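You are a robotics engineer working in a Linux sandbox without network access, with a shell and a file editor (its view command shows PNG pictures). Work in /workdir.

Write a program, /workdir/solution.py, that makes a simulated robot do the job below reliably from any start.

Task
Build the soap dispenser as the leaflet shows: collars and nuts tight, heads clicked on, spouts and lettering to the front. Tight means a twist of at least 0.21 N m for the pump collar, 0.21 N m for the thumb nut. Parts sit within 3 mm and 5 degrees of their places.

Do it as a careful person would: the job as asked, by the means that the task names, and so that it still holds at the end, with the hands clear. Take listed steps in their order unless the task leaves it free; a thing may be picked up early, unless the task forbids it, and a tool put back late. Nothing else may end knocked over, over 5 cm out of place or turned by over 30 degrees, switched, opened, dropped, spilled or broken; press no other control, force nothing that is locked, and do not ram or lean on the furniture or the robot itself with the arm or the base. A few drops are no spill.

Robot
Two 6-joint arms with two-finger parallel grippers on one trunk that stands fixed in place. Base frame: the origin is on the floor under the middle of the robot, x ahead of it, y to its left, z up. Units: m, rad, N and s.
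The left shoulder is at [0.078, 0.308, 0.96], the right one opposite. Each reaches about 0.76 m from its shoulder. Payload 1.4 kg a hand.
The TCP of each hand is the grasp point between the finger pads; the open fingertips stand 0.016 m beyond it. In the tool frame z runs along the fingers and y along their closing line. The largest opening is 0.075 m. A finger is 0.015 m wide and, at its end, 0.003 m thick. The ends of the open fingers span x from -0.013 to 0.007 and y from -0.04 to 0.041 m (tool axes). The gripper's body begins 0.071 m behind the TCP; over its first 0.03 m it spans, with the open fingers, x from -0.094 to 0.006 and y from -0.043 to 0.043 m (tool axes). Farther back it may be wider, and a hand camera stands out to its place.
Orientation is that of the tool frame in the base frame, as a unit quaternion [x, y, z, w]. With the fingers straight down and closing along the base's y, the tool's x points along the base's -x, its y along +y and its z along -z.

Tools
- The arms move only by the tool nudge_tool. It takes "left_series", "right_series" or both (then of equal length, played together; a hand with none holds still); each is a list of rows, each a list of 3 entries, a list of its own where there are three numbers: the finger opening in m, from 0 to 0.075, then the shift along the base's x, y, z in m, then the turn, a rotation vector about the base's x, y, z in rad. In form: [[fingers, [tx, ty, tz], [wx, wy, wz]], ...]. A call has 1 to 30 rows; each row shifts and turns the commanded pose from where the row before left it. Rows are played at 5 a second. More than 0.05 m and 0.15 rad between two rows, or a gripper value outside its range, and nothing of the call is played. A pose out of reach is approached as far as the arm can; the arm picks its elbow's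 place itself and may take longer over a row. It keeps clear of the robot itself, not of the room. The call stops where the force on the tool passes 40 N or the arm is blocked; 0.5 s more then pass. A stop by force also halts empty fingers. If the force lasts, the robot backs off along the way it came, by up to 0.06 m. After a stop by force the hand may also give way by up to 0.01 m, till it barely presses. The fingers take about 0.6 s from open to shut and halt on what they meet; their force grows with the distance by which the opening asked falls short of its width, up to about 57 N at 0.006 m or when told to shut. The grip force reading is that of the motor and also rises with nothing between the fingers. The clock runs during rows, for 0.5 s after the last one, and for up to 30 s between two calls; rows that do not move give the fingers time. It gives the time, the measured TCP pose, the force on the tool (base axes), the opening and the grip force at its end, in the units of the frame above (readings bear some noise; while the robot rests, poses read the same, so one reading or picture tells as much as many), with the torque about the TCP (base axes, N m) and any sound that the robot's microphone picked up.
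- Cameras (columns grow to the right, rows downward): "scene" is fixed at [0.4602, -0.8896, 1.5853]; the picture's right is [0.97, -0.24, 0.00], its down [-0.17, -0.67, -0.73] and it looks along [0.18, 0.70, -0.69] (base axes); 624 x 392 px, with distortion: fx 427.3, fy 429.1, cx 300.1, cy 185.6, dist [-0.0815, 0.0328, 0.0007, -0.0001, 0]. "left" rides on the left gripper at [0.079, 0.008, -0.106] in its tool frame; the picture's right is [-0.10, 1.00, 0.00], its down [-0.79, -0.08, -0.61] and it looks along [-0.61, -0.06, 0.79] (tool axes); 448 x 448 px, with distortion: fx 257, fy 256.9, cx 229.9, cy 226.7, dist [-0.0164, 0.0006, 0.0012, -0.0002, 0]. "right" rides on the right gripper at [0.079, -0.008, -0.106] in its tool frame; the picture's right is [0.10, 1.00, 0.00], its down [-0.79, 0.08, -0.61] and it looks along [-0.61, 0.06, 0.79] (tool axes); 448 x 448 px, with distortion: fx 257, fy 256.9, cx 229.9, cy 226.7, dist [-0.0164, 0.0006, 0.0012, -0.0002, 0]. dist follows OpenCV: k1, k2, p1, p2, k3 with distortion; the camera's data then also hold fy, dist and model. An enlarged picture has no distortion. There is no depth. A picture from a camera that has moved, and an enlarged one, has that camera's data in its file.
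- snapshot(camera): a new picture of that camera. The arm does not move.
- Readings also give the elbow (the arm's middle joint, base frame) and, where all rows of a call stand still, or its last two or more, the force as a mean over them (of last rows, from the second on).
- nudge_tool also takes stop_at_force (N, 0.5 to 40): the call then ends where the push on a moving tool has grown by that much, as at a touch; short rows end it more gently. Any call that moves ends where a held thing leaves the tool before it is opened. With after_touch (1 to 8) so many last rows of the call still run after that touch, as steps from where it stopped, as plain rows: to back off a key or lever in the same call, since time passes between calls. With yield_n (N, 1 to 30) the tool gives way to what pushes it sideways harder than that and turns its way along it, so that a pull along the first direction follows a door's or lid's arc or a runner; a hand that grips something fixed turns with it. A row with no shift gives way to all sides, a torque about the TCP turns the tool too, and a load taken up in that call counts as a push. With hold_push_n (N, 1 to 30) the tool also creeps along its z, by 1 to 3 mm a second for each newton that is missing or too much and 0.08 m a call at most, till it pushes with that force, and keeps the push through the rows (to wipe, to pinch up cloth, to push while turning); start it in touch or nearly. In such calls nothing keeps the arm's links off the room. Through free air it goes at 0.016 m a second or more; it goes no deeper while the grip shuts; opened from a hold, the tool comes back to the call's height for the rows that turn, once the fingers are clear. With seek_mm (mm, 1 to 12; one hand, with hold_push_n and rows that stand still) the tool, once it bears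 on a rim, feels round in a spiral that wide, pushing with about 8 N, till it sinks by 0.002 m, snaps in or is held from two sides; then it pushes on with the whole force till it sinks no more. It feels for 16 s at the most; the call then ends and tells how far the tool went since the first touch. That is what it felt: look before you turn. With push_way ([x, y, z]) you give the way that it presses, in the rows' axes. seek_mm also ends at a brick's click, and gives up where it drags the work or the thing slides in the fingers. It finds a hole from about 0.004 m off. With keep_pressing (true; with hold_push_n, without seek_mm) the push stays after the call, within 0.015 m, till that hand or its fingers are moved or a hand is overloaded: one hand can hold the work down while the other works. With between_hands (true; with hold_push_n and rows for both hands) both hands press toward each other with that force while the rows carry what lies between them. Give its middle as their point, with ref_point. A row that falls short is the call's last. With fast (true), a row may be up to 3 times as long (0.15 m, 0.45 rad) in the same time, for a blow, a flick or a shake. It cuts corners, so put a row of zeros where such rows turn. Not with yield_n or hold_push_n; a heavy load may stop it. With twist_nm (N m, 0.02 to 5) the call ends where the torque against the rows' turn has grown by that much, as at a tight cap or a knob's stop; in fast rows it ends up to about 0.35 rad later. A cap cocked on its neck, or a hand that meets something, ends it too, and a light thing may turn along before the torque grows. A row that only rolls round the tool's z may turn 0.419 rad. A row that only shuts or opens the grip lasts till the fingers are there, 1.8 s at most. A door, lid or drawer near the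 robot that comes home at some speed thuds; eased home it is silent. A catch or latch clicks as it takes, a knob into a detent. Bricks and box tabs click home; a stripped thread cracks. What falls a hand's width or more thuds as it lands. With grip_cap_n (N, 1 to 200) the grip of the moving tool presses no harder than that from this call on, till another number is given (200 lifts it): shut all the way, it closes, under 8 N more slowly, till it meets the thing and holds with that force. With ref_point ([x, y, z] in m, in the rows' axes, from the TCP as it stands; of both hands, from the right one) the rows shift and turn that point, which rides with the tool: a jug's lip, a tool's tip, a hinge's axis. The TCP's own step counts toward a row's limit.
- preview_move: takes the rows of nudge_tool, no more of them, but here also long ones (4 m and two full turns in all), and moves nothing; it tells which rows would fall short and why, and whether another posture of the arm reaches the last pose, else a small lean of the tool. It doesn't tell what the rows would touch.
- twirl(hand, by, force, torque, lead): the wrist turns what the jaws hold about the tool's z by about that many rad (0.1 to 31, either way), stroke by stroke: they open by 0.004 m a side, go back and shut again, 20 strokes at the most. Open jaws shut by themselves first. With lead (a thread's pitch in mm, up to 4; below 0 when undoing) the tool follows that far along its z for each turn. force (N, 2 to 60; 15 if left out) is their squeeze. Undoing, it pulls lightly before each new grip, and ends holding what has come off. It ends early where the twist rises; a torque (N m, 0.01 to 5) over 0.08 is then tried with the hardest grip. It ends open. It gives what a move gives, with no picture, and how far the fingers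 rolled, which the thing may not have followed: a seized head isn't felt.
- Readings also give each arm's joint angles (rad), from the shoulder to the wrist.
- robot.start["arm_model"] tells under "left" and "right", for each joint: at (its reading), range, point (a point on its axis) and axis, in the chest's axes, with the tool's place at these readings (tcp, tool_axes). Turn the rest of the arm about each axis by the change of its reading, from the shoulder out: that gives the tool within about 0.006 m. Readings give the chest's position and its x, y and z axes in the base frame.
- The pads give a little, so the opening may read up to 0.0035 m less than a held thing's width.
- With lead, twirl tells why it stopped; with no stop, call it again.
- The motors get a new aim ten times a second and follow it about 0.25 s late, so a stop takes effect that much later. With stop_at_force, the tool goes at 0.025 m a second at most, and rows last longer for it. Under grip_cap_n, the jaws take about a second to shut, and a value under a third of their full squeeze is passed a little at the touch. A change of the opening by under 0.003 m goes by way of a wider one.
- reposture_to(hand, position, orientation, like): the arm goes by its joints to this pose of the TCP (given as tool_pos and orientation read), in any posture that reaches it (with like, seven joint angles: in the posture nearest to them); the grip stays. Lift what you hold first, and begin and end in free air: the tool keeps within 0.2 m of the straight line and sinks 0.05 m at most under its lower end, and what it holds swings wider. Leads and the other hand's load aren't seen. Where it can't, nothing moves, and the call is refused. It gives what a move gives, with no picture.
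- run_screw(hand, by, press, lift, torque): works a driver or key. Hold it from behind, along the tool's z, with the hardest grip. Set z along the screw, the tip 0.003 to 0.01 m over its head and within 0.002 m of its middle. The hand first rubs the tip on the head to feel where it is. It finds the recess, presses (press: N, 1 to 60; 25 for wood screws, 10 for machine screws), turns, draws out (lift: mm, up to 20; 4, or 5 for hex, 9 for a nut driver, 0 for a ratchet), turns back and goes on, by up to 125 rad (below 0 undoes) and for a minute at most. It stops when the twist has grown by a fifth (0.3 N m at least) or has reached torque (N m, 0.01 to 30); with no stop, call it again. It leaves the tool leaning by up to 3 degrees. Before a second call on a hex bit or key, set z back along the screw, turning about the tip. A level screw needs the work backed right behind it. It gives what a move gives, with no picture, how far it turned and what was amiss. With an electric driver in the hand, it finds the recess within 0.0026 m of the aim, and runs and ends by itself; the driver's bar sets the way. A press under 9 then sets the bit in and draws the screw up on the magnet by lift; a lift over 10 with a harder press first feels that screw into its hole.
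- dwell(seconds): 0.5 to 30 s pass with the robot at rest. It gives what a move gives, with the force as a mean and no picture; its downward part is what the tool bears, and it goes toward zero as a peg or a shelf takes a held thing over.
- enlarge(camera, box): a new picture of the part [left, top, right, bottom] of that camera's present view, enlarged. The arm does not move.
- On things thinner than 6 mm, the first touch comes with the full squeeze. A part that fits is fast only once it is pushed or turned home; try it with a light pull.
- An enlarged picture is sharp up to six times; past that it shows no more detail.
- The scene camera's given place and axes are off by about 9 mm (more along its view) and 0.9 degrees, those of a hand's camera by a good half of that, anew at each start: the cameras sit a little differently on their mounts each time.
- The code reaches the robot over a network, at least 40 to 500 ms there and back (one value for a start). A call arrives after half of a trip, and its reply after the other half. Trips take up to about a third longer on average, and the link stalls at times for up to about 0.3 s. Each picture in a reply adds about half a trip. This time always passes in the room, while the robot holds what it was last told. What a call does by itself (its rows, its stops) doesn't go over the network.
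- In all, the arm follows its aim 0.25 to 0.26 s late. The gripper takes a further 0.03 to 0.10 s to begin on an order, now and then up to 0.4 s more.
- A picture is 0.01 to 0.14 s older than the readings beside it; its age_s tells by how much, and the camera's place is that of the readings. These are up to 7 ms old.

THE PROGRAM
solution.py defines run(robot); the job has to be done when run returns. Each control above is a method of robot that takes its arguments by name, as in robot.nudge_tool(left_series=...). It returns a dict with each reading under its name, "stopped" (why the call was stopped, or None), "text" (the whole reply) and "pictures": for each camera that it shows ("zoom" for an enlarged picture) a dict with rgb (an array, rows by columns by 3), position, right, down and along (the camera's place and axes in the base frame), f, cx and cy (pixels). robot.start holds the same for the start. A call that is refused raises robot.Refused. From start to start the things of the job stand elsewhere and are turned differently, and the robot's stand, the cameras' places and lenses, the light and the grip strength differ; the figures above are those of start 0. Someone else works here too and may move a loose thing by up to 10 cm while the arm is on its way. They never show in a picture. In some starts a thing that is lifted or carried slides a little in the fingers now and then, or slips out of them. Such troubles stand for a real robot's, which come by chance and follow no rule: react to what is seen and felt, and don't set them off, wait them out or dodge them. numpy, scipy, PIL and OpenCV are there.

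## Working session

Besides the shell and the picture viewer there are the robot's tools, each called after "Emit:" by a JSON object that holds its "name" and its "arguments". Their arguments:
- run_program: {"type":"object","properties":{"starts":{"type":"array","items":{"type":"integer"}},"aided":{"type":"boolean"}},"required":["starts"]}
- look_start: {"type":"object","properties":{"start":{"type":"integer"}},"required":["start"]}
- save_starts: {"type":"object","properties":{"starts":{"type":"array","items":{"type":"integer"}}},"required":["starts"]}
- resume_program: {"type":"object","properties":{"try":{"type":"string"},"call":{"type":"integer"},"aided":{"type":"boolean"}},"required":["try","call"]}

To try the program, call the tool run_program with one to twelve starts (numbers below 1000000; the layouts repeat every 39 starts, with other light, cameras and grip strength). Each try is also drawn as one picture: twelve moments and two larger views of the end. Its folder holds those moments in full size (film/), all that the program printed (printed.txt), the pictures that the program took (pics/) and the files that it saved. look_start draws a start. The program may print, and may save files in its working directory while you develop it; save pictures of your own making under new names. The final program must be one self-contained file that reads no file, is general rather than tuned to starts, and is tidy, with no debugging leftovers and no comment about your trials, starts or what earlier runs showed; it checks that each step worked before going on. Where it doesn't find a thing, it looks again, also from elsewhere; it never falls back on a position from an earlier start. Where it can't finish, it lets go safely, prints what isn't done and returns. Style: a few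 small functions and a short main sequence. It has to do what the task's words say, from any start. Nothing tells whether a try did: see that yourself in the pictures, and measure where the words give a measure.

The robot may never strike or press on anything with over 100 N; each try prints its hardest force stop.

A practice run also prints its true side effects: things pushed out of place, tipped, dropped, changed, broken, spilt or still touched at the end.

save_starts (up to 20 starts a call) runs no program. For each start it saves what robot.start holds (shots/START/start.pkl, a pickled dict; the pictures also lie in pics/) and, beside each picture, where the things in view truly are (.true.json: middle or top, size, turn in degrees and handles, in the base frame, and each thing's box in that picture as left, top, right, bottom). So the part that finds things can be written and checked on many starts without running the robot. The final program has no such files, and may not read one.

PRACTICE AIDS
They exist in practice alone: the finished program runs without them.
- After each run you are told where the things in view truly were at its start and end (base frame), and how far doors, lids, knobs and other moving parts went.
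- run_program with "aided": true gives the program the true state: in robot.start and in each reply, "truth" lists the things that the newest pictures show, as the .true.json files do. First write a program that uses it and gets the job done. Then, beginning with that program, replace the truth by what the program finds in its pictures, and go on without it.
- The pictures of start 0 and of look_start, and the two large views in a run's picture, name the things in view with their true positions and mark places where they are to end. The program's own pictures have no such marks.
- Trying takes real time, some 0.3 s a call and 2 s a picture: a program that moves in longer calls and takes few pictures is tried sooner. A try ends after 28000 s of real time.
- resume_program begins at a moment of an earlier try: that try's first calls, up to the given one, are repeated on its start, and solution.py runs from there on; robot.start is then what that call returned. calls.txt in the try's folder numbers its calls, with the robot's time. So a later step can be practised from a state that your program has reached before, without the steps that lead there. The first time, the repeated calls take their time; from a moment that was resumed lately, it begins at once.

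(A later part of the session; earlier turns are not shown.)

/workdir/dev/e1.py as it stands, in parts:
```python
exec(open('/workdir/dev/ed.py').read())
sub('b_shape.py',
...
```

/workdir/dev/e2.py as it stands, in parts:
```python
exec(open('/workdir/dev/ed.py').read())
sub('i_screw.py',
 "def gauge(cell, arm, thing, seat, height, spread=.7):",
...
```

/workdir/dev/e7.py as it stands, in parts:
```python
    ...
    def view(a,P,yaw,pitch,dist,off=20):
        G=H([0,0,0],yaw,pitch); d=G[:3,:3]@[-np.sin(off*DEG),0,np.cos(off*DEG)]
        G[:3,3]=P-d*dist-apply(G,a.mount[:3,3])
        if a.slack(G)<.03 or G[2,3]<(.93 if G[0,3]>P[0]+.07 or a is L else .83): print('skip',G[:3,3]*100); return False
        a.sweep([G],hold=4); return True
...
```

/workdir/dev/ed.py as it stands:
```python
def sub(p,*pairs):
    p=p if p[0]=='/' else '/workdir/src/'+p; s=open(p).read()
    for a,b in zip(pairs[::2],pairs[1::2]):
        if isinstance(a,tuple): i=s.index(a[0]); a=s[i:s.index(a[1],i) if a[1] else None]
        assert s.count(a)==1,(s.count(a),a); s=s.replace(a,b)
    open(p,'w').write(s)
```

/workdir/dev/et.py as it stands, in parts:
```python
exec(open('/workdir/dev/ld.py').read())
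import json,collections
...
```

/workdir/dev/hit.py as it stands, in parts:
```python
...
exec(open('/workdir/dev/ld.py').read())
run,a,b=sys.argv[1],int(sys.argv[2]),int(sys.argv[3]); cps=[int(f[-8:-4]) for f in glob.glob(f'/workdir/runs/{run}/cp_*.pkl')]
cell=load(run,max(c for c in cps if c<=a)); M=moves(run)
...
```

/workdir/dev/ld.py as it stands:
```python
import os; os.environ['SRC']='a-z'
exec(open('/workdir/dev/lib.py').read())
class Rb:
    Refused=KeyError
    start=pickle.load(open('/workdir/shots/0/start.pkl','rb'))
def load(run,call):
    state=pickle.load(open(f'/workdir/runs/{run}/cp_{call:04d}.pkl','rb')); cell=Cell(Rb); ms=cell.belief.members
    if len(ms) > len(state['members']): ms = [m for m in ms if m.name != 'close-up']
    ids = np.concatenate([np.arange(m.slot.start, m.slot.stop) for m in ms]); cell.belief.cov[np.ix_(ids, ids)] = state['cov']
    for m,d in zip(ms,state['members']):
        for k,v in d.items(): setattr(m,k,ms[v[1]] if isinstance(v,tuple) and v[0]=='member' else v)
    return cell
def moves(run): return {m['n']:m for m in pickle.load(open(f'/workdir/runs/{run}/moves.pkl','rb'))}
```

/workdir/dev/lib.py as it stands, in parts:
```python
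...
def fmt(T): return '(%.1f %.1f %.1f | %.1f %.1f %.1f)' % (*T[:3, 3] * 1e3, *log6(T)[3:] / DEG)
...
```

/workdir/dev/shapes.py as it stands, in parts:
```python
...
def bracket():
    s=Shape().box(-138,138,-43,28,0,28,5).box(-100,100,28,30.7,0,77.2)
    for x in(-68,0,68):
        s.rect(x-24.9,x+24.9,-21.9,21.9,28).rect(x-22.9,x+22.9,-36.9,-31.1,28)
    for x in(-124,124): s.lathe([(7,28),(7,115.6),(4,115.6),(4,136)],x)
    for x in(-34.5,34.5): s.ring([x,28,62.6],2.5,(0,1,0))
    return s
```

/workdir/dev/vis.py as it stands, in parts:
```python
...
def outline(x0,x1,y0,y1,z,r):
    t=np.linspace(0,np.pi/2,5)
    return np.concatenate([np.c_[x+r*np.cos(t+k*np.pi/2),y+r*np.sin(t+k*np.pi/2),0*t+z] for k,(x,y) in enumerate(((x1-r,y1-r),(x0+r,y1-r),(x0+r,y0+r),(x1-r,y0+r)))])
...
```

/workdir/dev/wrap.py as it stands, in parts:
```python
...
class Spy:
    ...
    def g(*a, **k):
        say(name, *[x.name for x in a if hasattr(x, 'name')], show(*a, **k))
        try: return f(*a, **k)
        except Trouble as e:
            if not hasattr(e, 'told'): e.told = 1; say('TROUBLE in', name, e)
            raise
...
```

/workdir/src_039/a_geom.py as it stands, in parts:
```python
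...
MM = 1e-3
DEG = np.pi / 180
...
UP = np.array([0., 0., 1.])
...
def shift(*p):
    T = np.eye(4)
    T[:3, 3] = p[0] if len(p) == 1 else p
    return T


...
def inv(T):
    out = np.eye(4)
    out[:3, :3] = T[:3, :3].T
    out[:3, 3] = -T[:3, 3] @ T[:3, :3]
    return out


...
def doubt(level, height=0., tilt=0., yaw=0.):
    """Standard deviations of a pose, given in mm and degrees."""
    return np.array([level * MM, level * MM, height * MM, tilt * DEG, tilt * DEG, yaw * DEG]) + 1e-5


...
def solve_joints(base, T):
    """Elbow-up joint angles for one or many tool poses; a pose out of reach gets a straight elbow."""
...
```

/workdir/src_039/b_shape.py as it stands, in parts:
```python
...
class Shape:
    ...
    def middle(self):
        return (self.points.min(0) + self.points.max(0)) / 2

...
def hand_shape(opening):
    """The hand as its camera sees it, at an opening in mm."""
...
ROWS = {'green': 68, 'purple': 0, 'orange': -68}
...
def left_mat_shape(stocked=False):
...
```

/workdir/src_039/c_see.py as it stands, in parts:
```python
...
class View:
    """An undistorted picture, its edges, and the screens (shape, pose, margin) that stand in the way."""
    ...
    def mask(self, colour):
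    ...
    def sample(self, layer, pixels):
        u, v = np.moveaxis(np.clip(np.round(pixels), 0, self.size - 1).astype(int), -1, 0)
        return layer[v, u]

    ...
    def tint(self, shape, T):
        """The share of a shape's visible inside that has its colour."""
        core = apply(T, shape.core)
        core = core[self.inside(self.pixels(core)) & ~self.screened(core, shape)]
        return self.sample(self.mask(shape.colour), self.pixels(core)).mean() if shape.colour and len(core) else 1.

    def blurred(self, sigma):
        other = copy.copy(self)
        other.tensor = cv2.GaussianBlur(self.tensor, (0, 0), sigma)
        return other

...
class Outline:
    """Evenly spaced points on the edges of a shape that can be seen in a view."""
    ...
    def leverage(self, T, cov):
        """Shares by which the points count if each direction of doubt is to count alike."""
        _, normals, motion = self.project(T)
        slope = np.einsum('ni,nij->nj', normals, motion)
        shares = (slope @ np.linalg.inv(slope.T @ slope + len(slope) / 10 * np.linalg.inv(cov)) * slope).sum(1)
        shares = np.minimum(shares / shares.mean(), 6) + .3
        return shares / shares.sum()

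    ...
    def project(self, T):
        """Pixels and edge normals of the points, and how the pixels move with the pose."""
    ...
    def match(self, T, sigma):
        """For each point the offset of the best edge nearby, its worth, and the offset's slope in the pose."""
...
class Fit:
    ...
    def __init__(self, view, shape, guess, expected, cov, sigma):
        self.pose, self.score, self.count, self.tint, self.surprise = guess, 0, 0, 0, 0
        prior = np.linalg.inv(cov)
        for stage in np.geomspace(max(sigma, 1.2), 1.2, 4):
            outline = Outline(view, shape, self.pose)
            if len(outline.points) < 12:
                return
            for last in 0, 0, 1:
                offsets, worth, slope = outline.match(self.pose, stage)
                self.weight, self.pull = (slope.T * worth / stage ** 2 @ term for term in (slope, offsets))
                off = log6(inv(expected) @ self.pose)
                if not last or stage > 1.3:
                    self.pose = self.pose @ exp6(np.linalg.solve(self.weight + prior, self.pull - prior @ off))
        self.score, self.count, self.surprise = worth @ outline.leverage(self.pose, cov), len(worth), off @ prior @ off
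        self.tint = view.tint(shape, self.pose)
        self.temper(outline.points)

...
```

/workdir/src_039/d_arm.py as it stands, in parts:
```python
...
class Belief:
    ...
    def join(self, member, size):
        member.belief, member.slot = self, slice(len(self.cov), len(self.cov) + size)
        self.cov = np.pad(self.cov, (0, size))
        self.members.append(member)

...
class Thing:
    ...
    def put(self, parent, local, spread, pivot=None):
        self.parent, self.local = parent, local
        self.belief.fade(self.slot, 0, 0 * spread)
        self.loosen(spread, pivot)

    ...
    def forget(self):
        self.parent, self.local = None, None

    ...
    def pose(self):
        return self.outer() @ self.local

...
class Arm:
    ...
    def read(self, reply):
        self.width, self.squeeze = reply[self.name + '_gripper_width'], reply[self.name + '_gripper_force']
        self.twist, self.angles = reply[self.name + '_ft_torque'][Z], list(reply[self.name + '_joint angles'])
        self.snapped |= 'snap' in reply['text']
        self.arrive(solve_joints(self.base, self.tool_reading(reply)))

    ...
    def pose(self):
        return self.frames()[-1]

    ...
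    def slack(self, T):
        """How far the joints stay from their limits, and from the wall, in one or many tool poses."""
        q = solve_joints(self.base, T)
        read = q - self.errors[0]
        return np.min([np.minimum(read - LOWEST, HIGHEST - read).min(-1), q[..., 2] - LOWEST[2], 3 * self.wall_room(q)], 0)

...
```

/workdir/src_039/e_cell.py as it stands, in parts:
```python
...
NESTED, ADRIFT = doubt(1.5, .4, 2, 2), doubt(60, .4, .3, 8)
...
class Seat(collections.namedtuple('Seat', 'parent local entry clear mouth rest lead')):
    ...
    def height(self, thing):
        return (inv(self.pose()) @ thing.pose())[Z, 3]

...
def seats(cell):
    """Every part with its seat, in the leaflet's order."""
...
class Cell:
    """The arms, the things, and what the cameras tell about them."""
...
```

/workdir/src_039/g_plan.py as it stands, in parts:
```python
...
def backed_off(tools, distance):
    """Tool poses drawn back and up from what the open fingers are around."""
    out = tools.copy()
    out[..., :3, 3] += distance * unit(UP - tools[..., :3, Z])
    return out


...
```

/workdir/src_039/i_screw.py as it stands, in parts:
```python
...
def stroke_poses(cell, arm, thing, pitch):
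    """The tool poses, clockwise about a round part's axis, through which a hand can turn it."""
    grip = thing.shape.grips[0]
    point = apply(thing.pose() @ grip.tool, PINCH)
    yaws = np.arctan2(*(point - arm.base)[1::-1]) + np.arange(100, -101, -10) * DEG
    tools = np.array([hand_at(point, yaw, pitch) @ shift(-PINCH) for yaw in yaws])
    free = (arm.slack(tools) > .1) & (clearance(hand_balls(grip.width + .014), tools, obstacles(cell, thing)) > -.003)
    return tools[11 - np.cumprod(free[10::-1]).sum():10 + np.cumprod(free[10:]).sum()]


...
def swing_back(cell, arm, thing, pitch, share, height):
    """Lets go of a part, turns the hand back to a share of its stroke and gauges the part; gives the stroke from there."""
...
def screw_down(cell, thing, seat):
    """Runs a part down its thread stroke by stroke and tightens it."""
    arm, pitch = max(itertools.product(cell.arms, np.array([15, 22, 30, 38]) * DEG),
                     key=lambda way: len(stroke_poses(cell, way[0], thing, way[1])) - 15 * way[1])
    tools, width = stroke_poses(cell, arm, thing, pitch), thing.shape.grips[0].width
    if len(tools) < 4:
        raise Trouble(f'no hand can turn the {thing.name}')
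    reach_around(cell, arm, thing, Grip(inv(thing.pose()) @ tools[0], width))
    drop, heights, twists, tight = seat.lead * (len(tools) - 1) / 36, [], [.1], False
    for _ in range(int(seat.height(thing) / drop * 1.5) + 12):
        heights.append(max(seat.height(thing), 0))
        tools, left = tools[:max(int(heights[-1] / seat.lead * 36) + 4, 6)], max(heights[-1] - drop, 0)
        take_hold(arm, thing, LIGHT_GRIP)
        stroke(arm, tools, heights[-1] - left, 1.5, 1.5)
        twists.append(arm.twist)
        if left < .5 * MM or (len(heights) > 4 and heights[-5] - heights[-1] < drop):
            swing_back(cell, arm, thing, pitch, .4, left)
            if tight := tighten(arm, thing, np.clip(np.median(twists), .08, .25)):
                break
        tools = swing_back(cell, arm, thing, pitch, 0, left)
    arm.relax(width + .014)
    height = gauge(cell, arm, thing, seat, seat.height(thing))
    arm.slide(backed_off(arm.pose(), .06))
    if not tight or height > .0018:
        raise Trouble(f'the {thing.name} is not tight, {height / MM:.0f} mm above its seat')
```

View /workdir/dev/v.png

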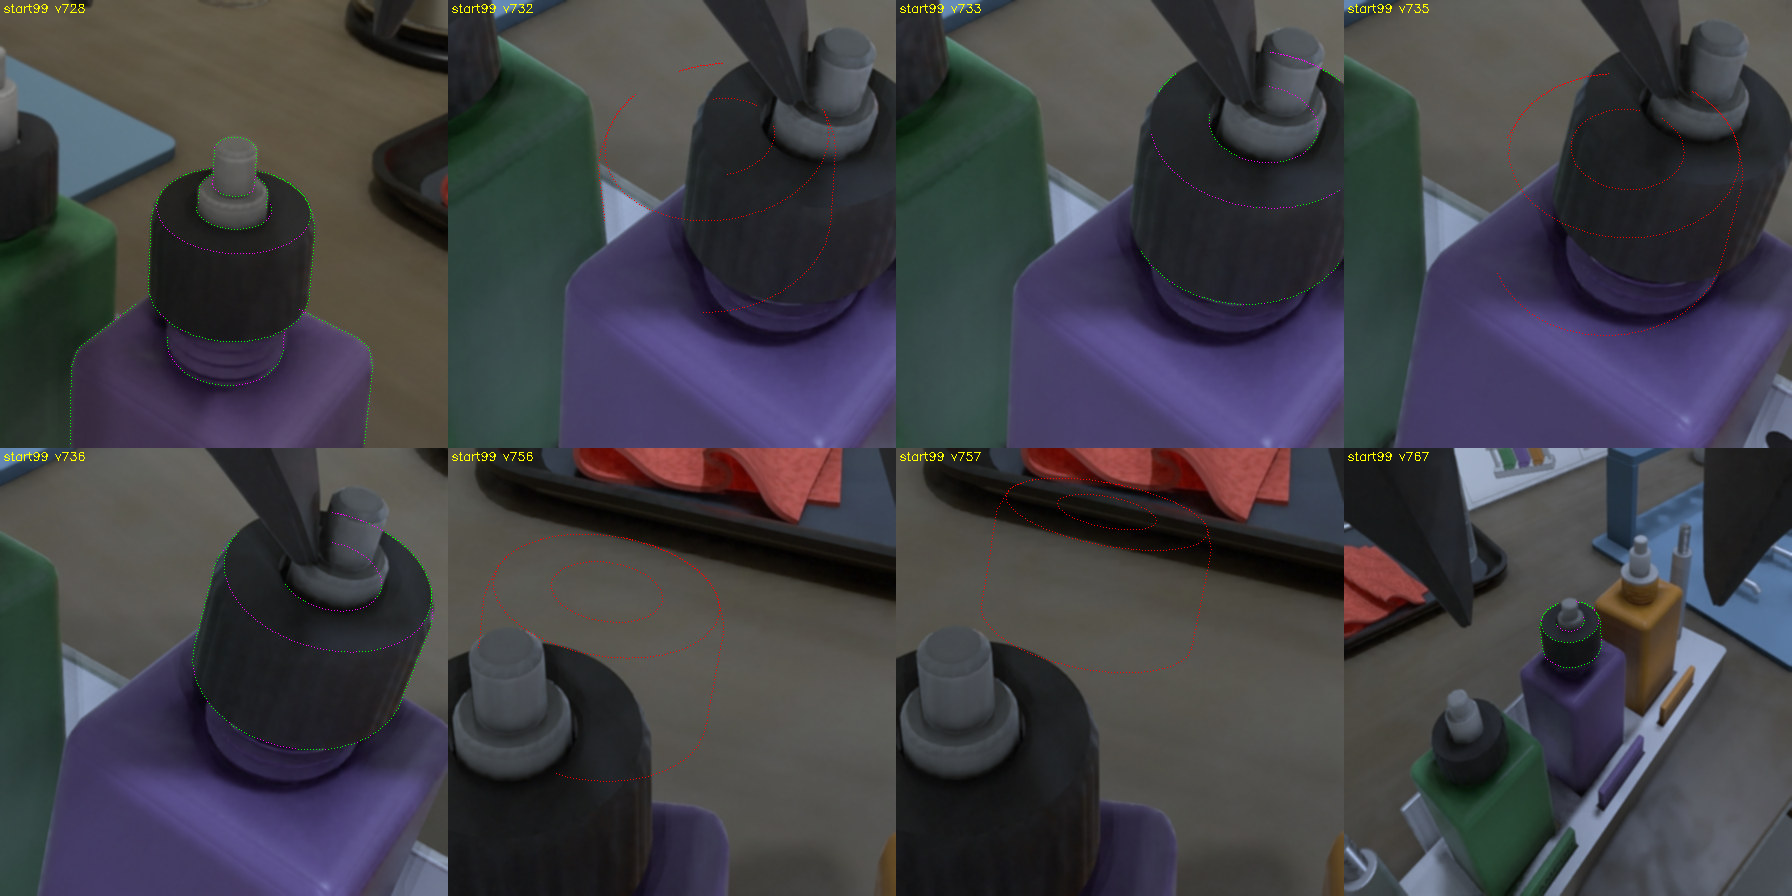

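```bash
cd /workdir; sed -n '/^# -.*arm/,$p' src/a_geom.py; dev/l.sh 039_start99 765 870 xxx | cut -c1-150 | grep -v "grip\|recover\|check_br\|FAILED" | head -50
```

```text
# ---------------------------------------------------------------- arm kinematics

SHOULDER, UPPER, FORE, RISE, WRIST, CRANK, FINGER = .02, .264, .245, .06, .074, .044, .1663
AXES = Z, Y, Y, Y, X, Z
LINKS = np.eye(4), shift(SHOULDER, 0, 0), shift(0, 0, UPPER), shift(FORE, 0, RISE), shift(0, 0, -WRIST), np.eye(4)
FLANGE = shift(-CRANK, 0, -FINGER) @ turn(Y, np.pi)
MASSES = np.array([0, 1.3, 1, .45, .35, .75])
CENTROIDS = np.array([[0, 0, 0, 1], [0, 0, .13, 1], [.125, 0, .05, 1], [0, 0, -.05, 1], [0, 0, -.01, 1], [0, 0, -.08, 1]])
STRAIGHT = -np.arctan2(FORE, RISE)
LOWEST = np.array([-2.5, -.7, STRAIGHT + .15, -3.07, -1.5, -2.02])
HIGHEST = np.array([2.5, 2.02, 1.45, -.07, 1.5, 2.02])


def joint_frames(base, q):
    """The frames of the six joints, followed by that of the tool."""
    frames = [shift(base)]
    for link, axis, angle in zip(LINKS, AXES, q):
        frames.append(frames[-1] @ link @ turn(axis, angle))
    return np.array(frames[1:] + [frames[-1] @ FLANGE])


def joint_twists(frames, about):
    """How each joint (column) moves the point about and turns the tool."""
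    axes = frames[range(6), :3, AXES]
    return np.c_[np.cross(axes, about - frames[:6, :3, 3]), axes].T


def gravity_torques(frames):
    lift = [joint_twists(frames, (frame @ centroid)[:3])[Z] for frame, centroid in zip(frames, CENTROIDS)]
    return -9.8 * MASSES @ np.tril(lift)


def within_limits(q):
    """The nearest joint angles in range; bending a too straight elbow only draws the hand in."""
    return np.clip(q + max(LOWEST[2] - q[2], 0) * np.array([0, -.5, 1, -.5, 0, 0]), LOWEST, HIGHEST)


def solve_joints(base, T):
    """Elbow-up joint angles for one or many tool poses; a pose out of reach gets a straight elbow."""
    x, y, z = np.moveaxis((T @ [-CRANK, 0, -FINGER, 1])[..., :3] - base, -1, 0)
    swing = np.arctan2(y, x)
    c, s = np.cos(swing)[..., None], np.sin(swing)[..., None]
    R = T[..., :3, :3] * [-1, 1, -1]
    ahead, aside = c * R[..., 0, :] + s * R[..., 1, :], c * R[..., 1, :] - s * R[..., 0, :]
    lean = np.arctan2(ahead[..., 2], R[..., 2, 2])
    r, h = np.hypot(x, y) - SHOULDER + WRIST * np.sin(lean), z + WRIST * np.cos(lean)
    fore = np.hypot(FORE, RISE)
    bend = np.arccos(np.clip((r * r + h * h - UPPER ** 2 - fore ** 2) / (2 * UPPER * fore), -1, 1))
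    upper = np.arctan2(r, h) - np.arctan2(fore * np.sin(bend), UPPER + fore * np.cos(bend))
    elbow = bend + STRAIGHT
    return np.stack([swing, upper, elbow, lean - upper - elbow, -np.arcsin(np.clip(aside[..., 2], -1, 1)),
                     np.arctan2(aside[..., 0], aside[..., 1])], -1)
c765 fit l bracket OK sc 0.42 tint 0.62 n 541 sur 0.3 moved (2.11 0.52 0.41 | -0.12 -0.09 0.28)
c765 find_again collar 2
c767 discover l collar 2 sc 0.33 tint 1.00 n 93 sur 2.2 (468.6 24.7 877.6 | -0.3 0.6 11.6)
c767 screw_down collar 2
c770 fit l collar 2 BAD sc 0.07 tint 0.83 n 316 sur 5.6 moved (0.00 0.00 0.00 | 0.00 0.00 0.00)
c771 fit l collar 2 OK sc 0.22 tint 0.79 n 245 sur 10.2 moved (11.40 -13.13 2.71 | 5.24 5.02 1.26)
c773 fit l collar 2 BAD sc 0.00 tint 0.29 n 259 sur 0.1 moved (0.00 0.00 0.00 | 0.00 0.00 0.00)
c774 fit l collar 2 BAD sc 0.06 tint 1.00 n 193 sur 9.5 moved (0.00 0.00 0.00 | 0.00 0.00 0.00)
c774 TROUBLE in screw_down the collar 2 is not where it should be
c780 lose collar 2
c782 fit l bracket OK sc 0.45 tint 0.64 n 594 sur 0.3 moved (-1.24 -2.93 0.18 | -0.11 -0.00 -0.30)
c782 find_again collar 2
c784 discover l collar 2 sc 0.32 tint 1.00 n 89 sur 2.7 (469.5 24.1 877.8 | -0.4 0.6 11.6)
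c784 screw_down collar 2
c787 fit l collar 2 OK sc 0.27 tint 0.89 n 389 sur 5.5 moved (4.00 -2.40 0.71 | 0.78 0.32 -0.68)
c789 fit l collar 2 BAD sc 0.00 tint 0.43 n 282 sur 2.4 moved (0.00 0.00 0.00 | 0.00 0.00 0.00)
c790 fit l collar 2 OK sc 0.27 tint 1.00 n 193 sur 7.4 moved (-6.37 11.00 0.48 | -4.47 -2.33 -0.20)
c793 trim 3 (-25.61 24.90 -18.70 | -0.13 2.13 -0.02) -> (-19.21 20.64 -18.08 | 1.39 -0.51 -0.29)
c796 trim 3 (-19.21 20.64 -18.08 | 1.39 -0.51 -0.29) -> (-19.90 21.17 -19.51 | 1.50 -0.34 0.06)
c799 trim 3 (-19.90 21.17 -19.51 | 1.50 -0.34 0.06) -> (-18.16 19.76 -17.27 | 0.96 0.18 -0.37)
c799 TROUBLE in screw_down the fingers do not get around the collar 2
c807 fit l bracket OK sc 0.45 tint 0.67 n 600 sur 0.2 moved (-0.45 -1.03 0.20 | -0.11 0.00 -0.08)
c807 screw_down collar 2
c810 fit l collar 2 BAD sc 0.15 tint 0.89 n 259 sur 11.5 moved (0.00 0.00 0.00 | 0.00 0.00 0.00)
c811 fit l collar 2 OK sc 0.23 tint 1.00 n 314 sur 4.2 moved (6.58 -10.31 0.29 | 4.45 2.39 0.05)
c813 fit l collar 2 BAD sc 0.05 tint 1.00 n 143 sur 10.3 moved (0.00 0.00 0.00 | 0.00 0.00 0.00)
c814 fit l collar 2 BAD sc 0.10 tint 0.00 n 148 sur 15.3 moved (0.00 0.00 0.00 | 0.00 0.00 0.00)
c814 TROUBLE in screw_down the collar 2 is not where it should be
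c816 > left hand out of reach, approached as far as the arm can: row 1 (row 1: the arm can't take that pose from this posture; short by 0.0 
c824 fit l bracket OK sc 0.45 tint 0.63 n 619 sur 0.1 moved (-0.30 -0.12 -0.03 | -0.05 -0.01 0.02)
c824 screw_down collar 2
c827 fit l collar 2 OK sc 0.30 tint 0.89 n 385 sur 0.4 moved (-1.50 -2.82 -0.60 | 0.29 0.12 -1.60)
c829 fit l collar 2 OK sc 0.41 tint 1.00 n 321 sur 6.9 moved (0.57 3.18 -1.43 | -0.14 -0.36 0.84)
c832 trim 3 (1.05 3.87 -5.36 | -0.28 -0.65 1.08) -> (-0.75 2.52 -2.42 | -0.96 -0.06 0.99)
c835 trim 3 (-0.75 2.52 -2.42 | -0.96 -0.06 0.99) -> (3.79 -0.57 6.28 | -2.21 -1.36 0.93)
c838 trim 3 (3.79 -0.57 6.28 | -2.21 -1.36 0.93) -> (2.92 0.52 4.16 | -1.81 -0.82 0.94)
c838 TROUBLE in screw_down the fingers do not get around the collar 2
c846 fit l bracket OK sc 0.42 tint 0.62 n 537 sur 0.1 moved (1.57 1.77 0.08 | -0.00 -0.01 0.28)
c846 screw_down collar 2
c849 fit l collar 2 OK sc 0.33 tint 0.89 n 379 sur 2.4 moved (-2.24 -3.37 0.17 | 0.03 0.08 -2.78)
c851 fit l collar 2 OK sc 0.41 tint 1.00 n 314 sur 5.2 moved (0.00 2.66 -0.70 | -0.01 -0.09 -0.27)
c854 trim 3 (1.89 1.78 -3.84 | -0.21 -0.35 -0.13) -> (-2.83 2.80 -7.52 | -0.59 0.91 -0.17)
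c857 trim 3 (-2.83 2.80 -7.52 | -0.59 0.91 -0.17) -> (-0.35 1.93 -4.86 | -0.88 0.05 0.10)
c860 trim 3 (-0.35 1.93 -4.86 | -0.88 0.05 0.10) -> (-3.64 3.02 -4.28 | -1.08 -0.17 -0.04)
c860 TROUBLE in screw_down the fingers do not get around the collar 2
c868 CHECKPOINT end
```

```bash
cd /workdir; cat > dev/t.py <<'EOF'
exec(open('/workdir/dev/ld.py').read())
for cp in (680,868):
    cell=load('039_start99',cp)
    print(cp,'bracket',fmt(cell.bracket.pose()))
    for t in cell.refills+cell.inserts+cell.collars:
        s=cell.seats[t]
        if t.parent is s.parent: print('  ',t.name,fmt(inv(s.local)@t.local))
    print(cell.left.errors*1e3)
import re
for run in sorted(glob.glob('runs/039_*')):
    run=run[5:]; cps=sorted(int(f[-8:-4]) for f in glob.glob(f'runs/{run}/cp_*'))
    cell=load(run,cps[-2] if '99' in run else cps[-1]); out=[]
    if not cell.inserts[2].parent in cell.refills: continue
    for t in cell.heads+cell.nuts+[cell.bar]: t.forget()
    for t in cell.collars+cell.nuts:
        s=cell.seats[t]; t.put(s.parent,s.local@shift(.009*UP),NESTED)
        arm,pitch=max(itertools.product(cell.arms,np.array([15,22,30,38])*DEG),key=lambda way:len(stroke_poses(cell,way[0],t,way[1]))-15*way[1])
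        tools=stroke_poses(cell,arm,t,pitch)
        out.append('%s%2.0f n%d %.2f/%.2f'%(arm.name[0],pitch/DEG,len(tools),solve_joints(arm.base,tools[0])[2],solve_joints(arm.base,backed_off(tools[0],.06))[2]))
    print(run,fmt(cell.bracket.pose()),' | '.join(out))
EOF
python3 dev/t.py
```

```text
680 bracket (467.5 22.0 750.8 | -0.3 0.4 11.1)
   green refill (-0.2 -0.5 -0.6 | 0.2 0.2 -0.1)
   purple refill (-0.4 -0.7 -1.3 | 0.1 0.2 -0.2)
   orange refill (0.1 0.2 -1.0 | 0.1 0.4 0.6)
   insert 1 (-0.3 -0.2 0.8 | -0.2 0.2 -0.1)
   insert 2 (0.0 0.0 0.3 | 0.0 0.1 -0.0)
   insert 3 (0.1 0.0 0.7 | -0.0 -0.0 -0.0)
   collar 1 (0.0 0.1 0.5 | -0.1 0.0 -0.0)
[[ 12.97   3.91 -15.49  66.17  19.45   0.16]
 [  0.     0.62   1.76   5.56  10.75   0.  ]
 [ -0.98  -2.04  -0.4    0.16   0.85  -1.04]
 [  0.09  -0.36  -0.19   0.57  -2.79   0.49]]
868 bracket (469.1 22.4 750.9 | -0.5 0.5 11.7)
   green refill (-0.1 -0.6 -0.7 | 0.1 0.1 -0.2)
   purple refill (-0.1 -0.6 -1.3 | 0.1 0.1 -0.1)
   orange refill (0.1 0.2 -1.0 | 0.1 0.4 0.6)
   insert 1 (-0.3 -0.2 0.7 | -0.2 0.2 -0.1)
   insert 2 (-0.1 -0.1 0.6 | -0.2 0.2 -0.0)
   insert 3 (0.1 0.0 0.7 | -0.0 -0.0 -0.0)
   collar 1 (0.0 0.1 0.5 | -0.1 -0.0 -0.0)
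   collar 2 (1.1 -0.1 11.7 | 0.6 -0.2 -4.6)
[[ 13.31   4.27 -15.81  66.4   19.38  -0.82]
 [  0.     0.64   1.66   6.89  11.24   0.  ]
 [ -1.1   -2.09  -0.31   0.24   0.78  -1.04]
 [ -0.    -0.    -0.    -0.01  -0.    -0.  ]]
039_start106 (478.9 -97.4 750.8 | -0.1 -0.3 2.7) r15 n15 -0.85/-1.33 | r15 n19 -0.59/-0.95 | r15 n21 -0.42/-0.71 | l15 n15 -0.87/-1.33 | r15 n21 -0.35/-0.63
039_start30 (402.4 91.8 749.9 | -0.0 0.3 9.3) l15 n21 0.10/-0.10 | l15 n21 -0.13/-0.35 | l15 n21 -0.47/-0.78 | l15 n21 0.22/0.02 | r15 n19 -0.48/-0.79
039_start31 (440.6 -1.2 751.1 | -0.2 0.3 1.2) l15 n21 -0.45/-0.75 | l15 n17 -0.77/-1.33 | r15 n21 -0.46/-0.77 | l15 n21 -0.25/-0.51 | r15 n21 -0.28/-0.54
039_start32 (409.6 -99.5 750.9 | -0.2 0.2 3.4) r15 n21 -0.39/-0.66 | r15 n21 -0.15/-0.37 | r15 n21 -0.00/-0.21 | l15 n21 -0.41/-0.71 | r15 n21 0.06/-0.16
039_start33 (448.3 -71.7 750.9 | -0.1 0.3 0.1) r15 n17 -0.82/-1.33 | r15 n21 -0.49/-0.82 | r15 n21 -0.26/-0.51 | l15 n21 -0.61/-1.03 | r15 n21 -0.16/-0.39
039_start34 (383.6 14.4 750.9 | -0.1 0.5 -4.4) l15 n21 -0.09/-0.32 | l15 n21 -0.34/-0.61 | r15 n21 -0.15/-0.38 | l15 n21 0.03/-0.19 | r15 n21 0.04/-0.17
039_start35 (391.8 -94.2 751.6 | -0.1 0.3 2.9) r15 n21 -0.31/-0.57 | r15 n21 -0.07/-0.29 | r15 n21 0.08/-0.12 | l15 n21 -0.30/-0.56 | r15 n21 0.15/-0.06
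039_start36 (388.4 -44.4 751.6 | 0.1 0.5 6.6) l15 n21 -0.29/-0.55 | r15 n21 -0.24/-0.48 | r15 n21 -0.04/-0.26 | l15 n21 -0.05/-0.28 | r15 n21 0.04/-0.17
039_start37 (427.1 -133.8 750.0 | -0.2 0.4 -7.2) r15 n21 -0.43/-0.72 | r15 n21 -0.15/-0.38 | r15 n21 0.03/-0.18 | r15 n19 -0.78/-1.33 | r15 n21 0.11/-0.09
039_start38 (375.7 -50.1 752.4 | -0.1 0.7 -11.8) l15 n21 -0.37/-0.65 | r15 n21 -0.15/-0.39 | r15 n21 0.13/-0.08 | l15 n21 -0.22/-0.47 | r15 n21 0.28/0.08
039_start99 (467.5 22.0 750.8 | -0.3 0.4 11.1) l15 n21 -0.47/-0.78 | l15 n17 -0.89/-1.33 | r22 n17 -0.83/-1.33 | l15 n21 -0.23/-0.48 | r15 n17 -0.69/-1.19
```

```bash
cd /workdir; cat > dev/et.py <<'EOF'
exec(open('/workdir/dev/ld.py').read())
import json,collections,re
from PIL import Image
cell=Cell(Rb); SH={m.name:m.shape for m in cell.things}; SH['left mat']=left_mat_shape()
out=[]
for run in sys.argv[2:]:
    F=pickle.load(open(f'runs/{run}/fits.pkl','rb'))
    calls=[int(l.split()[0]) for l in open('runs/'+run+'/calls.txt') if 'enlarge' in l]; fs=sorted(glob.glob('runs/'+run+'/pics/*_zoom.png'),key=lambda f:int(f.split('/')[-1].split('_')[0])); fs=dict(zip(calls,fs[len(fs)-len(calls):]))
    G={a[0]:np.array(Image.open(f"runs/{run}/pics/000_{a}.png").convert('RGB'))[370:440,160:300].mean((0,1)) for a in ('left','right')}
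    who={int(m[1]):m[2] for m in re.finditer(r'c(\d+) +fit (\w) ',open(f'runs/{run}/log.txt').read())}
    last=None
    for f in F:
        sh=SH[f['name']]
        if f['pose'] is None or not f['good'] or sh.colour not in ('green','purple','orange','gold') or f['pic'] not in who or (f['pic']>600 and 'nut' not in f['name']): continue
        if 'nut' in f['name'] and f['pic']%3: continue
        if last!=f['pic']:
            last=f['pic']; j=json.load(open(fs[last][:-3]+'json')); j['rgb']=cv2.imread(fs[last])[...,::-1].copy(); g=G[who[last]]; view=View(j,g.mean()/g)
        view.screens=[(SH[a],b,c) for a,b,c in f['screens'][:-2] if a in SH]+[(hand_shape(round(w/MM)),)+s[1:] for w,s in zip(f['widths'],f['screens'][-2:])]
        o=Outline(view,sh,f['pose'])
        if len(o.points)<12: continue
        w=o.match(f['pose'],1.2)[1]*o.leverage(f['pose'],f['cov']+np.diag(doubt(.2,.2,.1,.1)**2)); px=o.project(f['pose'])[0]
        m=cv2.dilate(view.mask(sh.colour).astype(np.uint8),np.ones((13,13)))
        held=np.linalg.norm((inv(f['screens'][-1][1])@f['exp']@shift(sh.middle()))[:3,3])<.07 and f['widths'][1]<.0495
        out.append((run,last,f['name'],held,w.sum(),view.tint(sh,f['pose']),w@view.sample(m,px)/w.sum(),len(w)))
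pickle.dump(out,open(sys.argv[1],'wb'))
EOF
(python3 dev/et.py /tmp/a.pkl 039_start{29,30,31,32,33,99} & python3 dev/et.py /tmp/b.pkl 039_start{34,35,36,37,38,106}; wait); cat > dev/t.py <<'EOF'
import pickle,numpy as np
O=pickle.load(open('/tmp/a.pkl','rb'))+pickle.load(open('/tmp/b.pkl','rb'))
for kind in ('plate','refill','nut'):
  for col in (('green','purple','orange') if kind!='nut' else ('nut',)):
    for held in (0,1):
        s=[o for o in O if kind in o[2] and col in o[2] and o[3]==held]
        if s: print(kind,col,held,len(s),'tint',np.percentile([o[5] for o in s],[0,1,5,25]).round(2),'edge',np.percentile([o[6] for o in s],[0,1,5,25]).round(2))
for o in O:
    if o[6]<.7 and o[3]: print(o[0][4:],o[1:4],np.round(o[4:],2))
EOF
python3 dev/t.py | head -70
```

```text
plate green 0 274 tint [0.43 0.44 0.6  0.8 ] edge [0.64 0.85 0.89 1.  ]
plate green 1 75 tint [0.7  0.7  0.77 0.89] edge [0.09 0.68 0.95 1.  ]
plate purple 0 420 tint [0.33 0.5  0.7  1.  ] edge [0.   0.8  0.92 1.  ]
plate purple 1 94 tint [0.17 0.27 0.87 0.94] edge [0.12 0.15 0.72 1.  ]
plate orange 0 353 tint [0.17 0.2  0.3  0.7 ] edge [0.   0.54 0.75 1.  ]
plate orange 1 98 tint [0.7  0.7  0.78 0.83] edge [0.11 0.32 0.95 1.  ]
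refill green 0 230 tint [0.82 0.83 0.89 0.95] edge [0.85 0.89 0.94 1.  ]
refill green 1 102 tint [0.67 0.73 0.8  0.89] edge [0.86 0.87 0.92 0.96]
refill purple 0 262 tint [0.4  0.61 0.85 0.95] edge [0.55 0.67 0.75 0.99]
refill purple 1 109 tint [0.71 0.76 0.84 0.91] edge [0.82 0.86 0.92 0.98]
refill orange 0 242 tint [0.33 0.56 0.74 0.89] edge [0.   0.11 0.52 0.82]
refill orange 1 116 tint [0.56 0.58 0.72 0.84] edge [0.66 0.72 0.86 0.96]
nut nut 0 51 tint [0.92 0.92 0.94 1.  ] edge [0.81 0.83 0.85 0.94]
nut nut 1 194 tint [0.92 0.92 0.96 1.  ] edge [0.97 0.98 0.99 1.  ]
start29 (222, 'purple plate', True) [4.60e-01 8.30e-01 2.00e-01 3.29e+02]
start29 (225, 'purple plate', True) [  0.28   0.61   0.15 104.  ]
start29 (229, 'purple plate', True) [5.80e-01 1.70e-01 1.50e-01 2.87e+02]
start29 (237, 'purple plate', True) [5.50e-01 2.80e-01 1.20e-01 2.75e+02]
start29 (244, 'purple plate', True) [5.00e-01 4.40e-01 1.60e-01 2.15e+02]
start31 (240, 'orange plate', True) [ 0.52  1.    0.32 40.  ]
start36 (168, 'orange plate', True) [4.70e-01 8.00e-01 1.10e-01 1.38e+02]
start106 (271, 'green plate', True) [4.80e-01 8.00e-01 9.00e-02 1.39e+02]
start106 (291, 'orange refill', True) [  0.52   0.95   0.66 235.  ]
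```

```bash
cd /workdir; cat > dev/t.py <<'EOF'
import pickle,numpy as np
O=pickle.load(open('/tmp/a.pkl','rb'))+pickle.load(open('/tmp/b.pkl','rb'))
for o in O:
    if o[6]<.6 and not o[3]: print(o[0][4:],o[1:3],'%.2f %.2f %.2f %d'%o[4:])
EOF
python3 dev/t.py
```

```text
start30 (441, 'purple refill') 0.31 1.00 0.55 40
start31 (171, 'orange plate') 0.42 0.22 0.54 63
start31 (174, 'orange plate') 0.48 0.29 0.51 121
start31 (413, 'orange plate') 0.59 1.00 0.00 54
start31 (486, 'purple plate') 0.53 1.00 0.57 24
start32 (250, 'purple plate') 0.36 0.75 0.60 94
start33 (179, 'orange plate') 0.29 0.43 0.47 54
start34 (322, 'orange refill') 0.63 0.89 0.47 108
start34 (327, 'orange refill') 0.61 0.93 0.48 117
start34 (334, 'orange refill') 0.63 0.89 0.50 112
start34 (336, 'orange refill') 0.36 1.00 0.09 49
start34 (337, 'orange refill') 0.63 0.96 0.49 109
start34 (347, 'orange refill') 0.37 1.00 0.50 85
start34 (348, 'orange refill') 0.66 0.76 0.31 66
start34 (353, 'orange refill') 0.58 1.00 0.60 110
start35 (367, 'orange refill') 0.66 1.00 0.00 34
start35 (386, 'purple plate') 0.43 1.00 0.00 26
start36 (361, 'orange refill') 0.58 0.50 0.13 47
start36 (378, 'orange refill') 0.59 1.00 0.00 27
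start37 (133, 'orange plate') 0.37 0.67 0.56 84
start37 (472, 'orange refill') 0.50 0.82 0.38 46
start38 (117, 'orange plate') 0.50 0.18 0.59 59
start38 (120, 'orange plate') 0.49 0.25 0.54 122
start38 (134, 'orange plate') 0.47 0.25 0.58 119
start38 (352, 'orange refill') 0.39 0.81 0.55 94
start38 (358, 'orange refill') 0.38 0.88 0.58 96
start38 (369, 'orange refill') 0.42 0.87 0.38 39
start106 (405, 'orange refill') 0.51 1.00 0.52 52
start106 (406, 'orange refill') 0.34 0.88 0.59 73
```

```bash
cd /workdir; cat > dev/t.py <<'EOF'
exec(open('/workdir/dev/ed.py').read())
sub('c_see.py','''        self.score, self.count, self.surprise = worth @ outline.leverage(self.pose, cov), len(worth), off @ prior @ off
        self.tint = view.tint(shape, self.pose)
''','''        worth = worth * outline.leverage(self.pose, cov)
        self.score = min(worth.sum(), 1.8 * worth @ view.borders(shape.colour, outline.project(self.pose)[0]))
        self.count, self.tint, self.surprise = len(worth), view.tint(shape, self.pose), off @ prior @ off
''','''    def blurred(self, sigma):
''','''    def borders(self, colour, pixels):
        """Which pixels may lie on the edge of a thing in this colour; that only tells for the bright ones."""
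        if colour not in ROWS:
            return np.ones(len(pixels))
        return self.sample(cv2.dilate(self.mask(colour).astype(np.uint8), np.ones((13, 13))), pixels)

    def blurred(self, sigma):
''')
sub('i_screw.py','(arm.slack(tools) > .1)','(arm.slack(tools) > .18)',
'''@ tools[0], width))
    drop, heights, twists, tight = seat.lead * (len(tools) - 1) / 36, [], [.1], False
    for _ in range(int(seat.height(thing) / drop * 1.5) + 12):
''','''@ tools[len(tools) // 2], width))
    drop, left, heights, twists, tight = seat.lead * (len(tools) - 1) / 36, seat.height(thing), [], [.1], False
    for _ in range(int(left / drop * 1.5) + 12):
        tools = swing_back(cell, arm, thing, pitch, 0, left)
''','''                break
        tools = swing_back(cell, arm, thing, pitch, 0, left)
''','''                break
''')
EOF
python3 dev/t.py; dev/l.sh 039_start33 500 620 xxx | cut -c1-150 | grep -v "grip\|check_br\|FAILED" | head -90
```

```text
c500 fit r green refill OK sc 0.34 tint 0.92 n 147 sur 5.9 moved (2.04 -1.27 0.23 | -0.15 -0.05 -0.08)
c500 fit r insert 1 OK sc 0.31 tint 0.72 n 114 sur 0.1 moved (-0.03 -0.02 0.01 | -0.01 0.02 -0.00)
c500 SEAT insert 1 True (-1.7 1.8 40.2 | 0.6 0.4 0.0)
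c502 trim 2 (1.65 -0.50 -0.66 | -0.24 -0.84 -0.02) -> (-0.06 -0.34 -1.57 | -0.32 -0.53 0.17)
c503 fit r green refill OK sc 0.33 tint 0.90 n 149 sur 2.3 moved (0.71 -0.50 -0.05 | -0.09 0.08 0.01)
c503 fit r insert 1 OK sc 0.30 tint 0.70 n 118 sur 0.1 moved (-0.03 -0.02 0.01 | -0.00 0.01 -0.01)
c503 SEAT insert 1 True (0.3 2.3 41.2 | 0.8 -0.0 -0.2)
c506 sink 10.7 4 True 3 moved (-1.51 0.38 -12.68 | -0.91 1.16 0.15) F [-3.0, -1.2, 0.1]
c506 push_home
c512 sink 5.2 2 False 5 moved (1.02 1.44 -1.10 | 0.13 -0.08 0.03) F [-6.0, -4.5, 6.3]
c513 fit l green refill OK sc 0.39 tint 1.00 n 109 sur 1.9 moved (0.44 1.27 -0.27 | -0.01 0.11 -0.09)
c513 fit l insert 1 OK sc 0.34 tint 1.00 n 25 sur 1.2 moved (0.12 -0.57 1.05 | -0.02 -0.05 -0.06)
c514 fit r green refill OK sc 0.34 tint 0.96 n 138 sur 6.4 moved (0.16 0.49 -0.62 | 0.04 0.15 0.08)
c514 fit r insert 1 OK sc 0.38 tint 0.59 n 58 sur 0.1 moved (0.10 0.05 -0.08 | 0.02 -0.06 -0.00)
c514 SEAT insert 1 True (2.4 0.8 0.3 | 0.2 -0.4 0.4)
c514 let_go right
c519 fit r green refill OK sc 0.34 tint 1.00 n 129 sur 0.9 moved (-1.05 0.75 -0.30 | 0.03 0.10 0.06)
c519 fit r insert 1 OK sc 0.30 tint 1.00 n 107 sur 0.6 moved (-0.07 0.00 0.27 | 0.01 -0.14 -0.01)
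c519 SEAT insert 1 True (-0.0 0.0 0.2 | 0.0 -0.1 -0.0)
c519 CHECKPOINT insert 1
c519 plan insert 2 right w13 z126 yaw 0 pitch 46 slack 0.98 -> yaw 31 pitch 45 slack 0.95 final
c519 pick right insert 2
c521 fit r insert 2 OK sc 0.39 tint 1.00 n 254 sur 0.4 moved (-0.50 0.12 -0.03 | 0.34 0.02 0.18)
c523 fit r insert 2 OK sc 0.42 tint 1.00 n 249 sur 1.9 moved (1.01 0.20 -0.00 | -0.01 -0.51 1.79)
c526 trim 3 (0.09 -0.73 -1.29 | -0.01 -0.38 1.83) -> (-0.36 -1.02 2.02 | 0.86 -0.38 0.66)
c527 TROUBLE in pick the insert 2 is not where it should be
c527 recover
c535 lose insert 2
c538 fit l bracket OK sc 0.35 tint 0.92 n 585 sur 2.6 moved (0.14 -2.35 1.00 | -0.37 -0.30 -0.06)
c538 find_again insert 2
c541 discover r insert 2 sc 0.34 tint 0.98 n 94 sur 0.1 (643.6 -323.1 760.9 | -0.5 0.7 0.4)
c541 plan insert 2 right w13 z126 yaw 0 pitch 45 slack 0.96 -> yaw 31 pitch 45 slack 0.94 final
c541 pick right insert 2
c543 fit r insert 2 OK sc 0.43 tint 1.00 n 232 sur 0.7 moved (-0.10 0.14 -0.18 | 0.22 -0.50 0.15)
c545 fit r insert 2 OK sc 0.42 tint 1.00 n 248 sur 1.0 moved (0.94 0.99 0.17 | -0.01 -0.20 1.49)
c548 trim 3 (-0.15 -0.08 -2.68 | 0.11 -0.19 1.51) -> (0.69 -0.08 1.97 | 0.40 -0.66 0.96)
c549 TROUBLE in pick the insert 2 is not where it should be
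c549 recover
c557 lose insert 2
c560 fit l bracket OK sc 0.34 tint 0.90 n 538 sur 0.9 moved (1.39 -1.71 0.84 | -0.23 -0.19 0.03)
c560 find_again insert 2
c563 discover r insert 2 sc 0.35 tint 0.94 n 92 sur 0.1 (643.5 -323.6 760.9 | -0.5 0.8 0.3)
c563 plan insert 2 right w13 z126 yaw 0 pitch 45 slack 0.95 -> yaw 31 pitch 45 slack 0.94 final
c563 pick right insert 2
c565 fit r insert 2 OK sc 0.39 tint 1.00 n 253 sur 0.4 moved (0.22 0.46 0.22 | 0.21 -0.39 0.06)
c567 fit r insert 2 OK sc 0.42 tint 1.00 n 245 sur 0.6 moved (0.23 0.87 -0.08 | 0.04 -0.21 -0.30)
c570 trim 3 (-0.94 -0.82 -2.08 | -0.14 0.06 -0.49) -> (0.06 -0.99 2.01 | 0.17 -0.56 -0.45)
c571 TROUBLE in pick the insert 2 is not where it should be
c571 recover
c579 lose insert 2
c582 fit l bracket OK sc 0.35 tint 0.94 n 538 sur 0.6 moved (0.88 -1.53 0.66 | -0.19 -0.14 -0.03)
c582 find_again insert 2
c585 discover r insert 2 sc 0.34 tint 1.00 n 95 sur 0.1 (643.4 -322.9 760.9 | -0.5 0.7 0.3)
c585 plan insert 2 right w13 z126 yaw 0 pitch 45 slack 0.96 -> yaw 31 pitch 45 slack 0.94 final
c585 pick right insert 2
c587 fit r insert 2 OK sc 0.38 tint 1.00 n 255 sur 0.5 moved (0.03 -0.23 0.24 | 0.20 -0.36 0.05)
c589 fit r insert 2 OK sc 0.41 tint 1.00 n 247 sur 2.5 moved (1.49 0.53 -0.10 | 0.10 -0.51 1.72)
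c591 trim 2 (0.53 -0.38 -0.97 | 0.10 -0.58 1.62) -> (0.49 -0.85 1.49 | 0.63 -0.59 1.07)
c592 STOPPED stopped in row 1 (right hand): the force on the tool passed its limit at 40 N (the readings are from after the stop); the comma
c592 > stopped in row 1 (right hand): the force on the tool passed its limit at 40 N (the readings are from after the stop); the commanded p
c592 TROUBLE in pick the right arm was stopped in row 1 (right hand): the force on the tool passed its limit at 40 N (the readings are from 
c592 recover
c603 fit l bracket OK sc 0.34 tint 0.88 n 535 sur 0.3 moved (0.84 -1.03 0.57 | -0.13 -0.09 -0.02)
c603 plan insert 2 right w13 z126 yaw 2 pitch 46 slack 0.98 -> yaw 31 pitch 45 slack 0.94 final
c603 pick right insert 2
c606 fit r insert 2 OK sc 0.42 tint 1.00 n 254 sur 0.4 moved (0.03 1.32 -0.06 | -0.01 0.14 0.53)
c608 fit r insert 2 OK sc 0.41 tint 1.00 n 248 sur 0.9 moved (0.33 0.86 0.11 | 0.05 -0.23 -0.65)
c611 fit r insert 2 OK sc 0.37 tint 0.84 n 219 sur 0.3 moved (-0.31 -0.78 -0.16 | -0.33 0.40 0.03)
c611 enter right
c613 fit r insert 2 OK sc 0.37 tint 0.92 n 222 sur 0.6 moved (-0.87 -0.51 0.11 | -0.07 0.14 0.02)
c613 post_observer right
c615 fit l bracket OK sc 0.34 tint 0.86 n 400 sur 1.3 moved (-0.94 -2.15 0.12 | -0.10 -0.00 -0.15)
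c615 fit l purple refill OK sc 0.41 tint 0.85 n 61 sur 0.5 moved (-0.15 0.06 0.19 | 0.02 -0.05 -0.03)
c615 fit l insert 2 OK sc 0.17 tint 1.00 n 88 sur 1.2 moved (1.10 0.67 -0.91 | -0.04 0.06 0.07)
c616 fit r bracket OK sc 0.33 tint 1.00 n 52 sur 0.4 moved (-0.45 1.22 0.18 | 0.13 0.03 0.05)
c616 fit r purple refill BAD none moved (0.00 0.00 0.00 | 0.00 0.00 0.00)
c616 fit r insert 2 OK sc 0.36 tint 0.82 n 149 sur 0.2 moved (-0.09 -0.11 0.03 | -0.02 0.01 -0.00)
c616 SEAT insert 2 True (0.0 0.5 129.2 | -0.2 0.3 -0.2)
c618 fit l purple refill OK sc 0.38 tint 0.82 n 150 sur 1.6 moved (0.18 -0.23 0.42 | 0.07 -0.03 0.08)
c618 fit l insert 2 OK sc 0.20 tint 1.00 n 103 sur 0.6 moved (0.49 -0.01 0.28 | -0.03 -0.06 0.02)
c619 fit r purple refill BAD sc 0.38 tint 1.00 n 20 sur 3.3 moved (0.00 0.00 0.00 | 0.00 0.00 0.00)
c619 fit r insert 2 OK sc 0.41 tint 1.00 n 231 sur 1.8 moved (-0.38 -0.06 0.12 | 0.04 0.07 0.07)
c619 SEAT insert 2 True (-0.6 1.1 123.1 | -0.0 0.3 0.3)
c620 trim 1 (2.04 -0.29 -2.59 | 0.74 -1.47 -0.28) -> (1.24 -0.98 -2.53 | 0.70 -1.23 -0.23)
```

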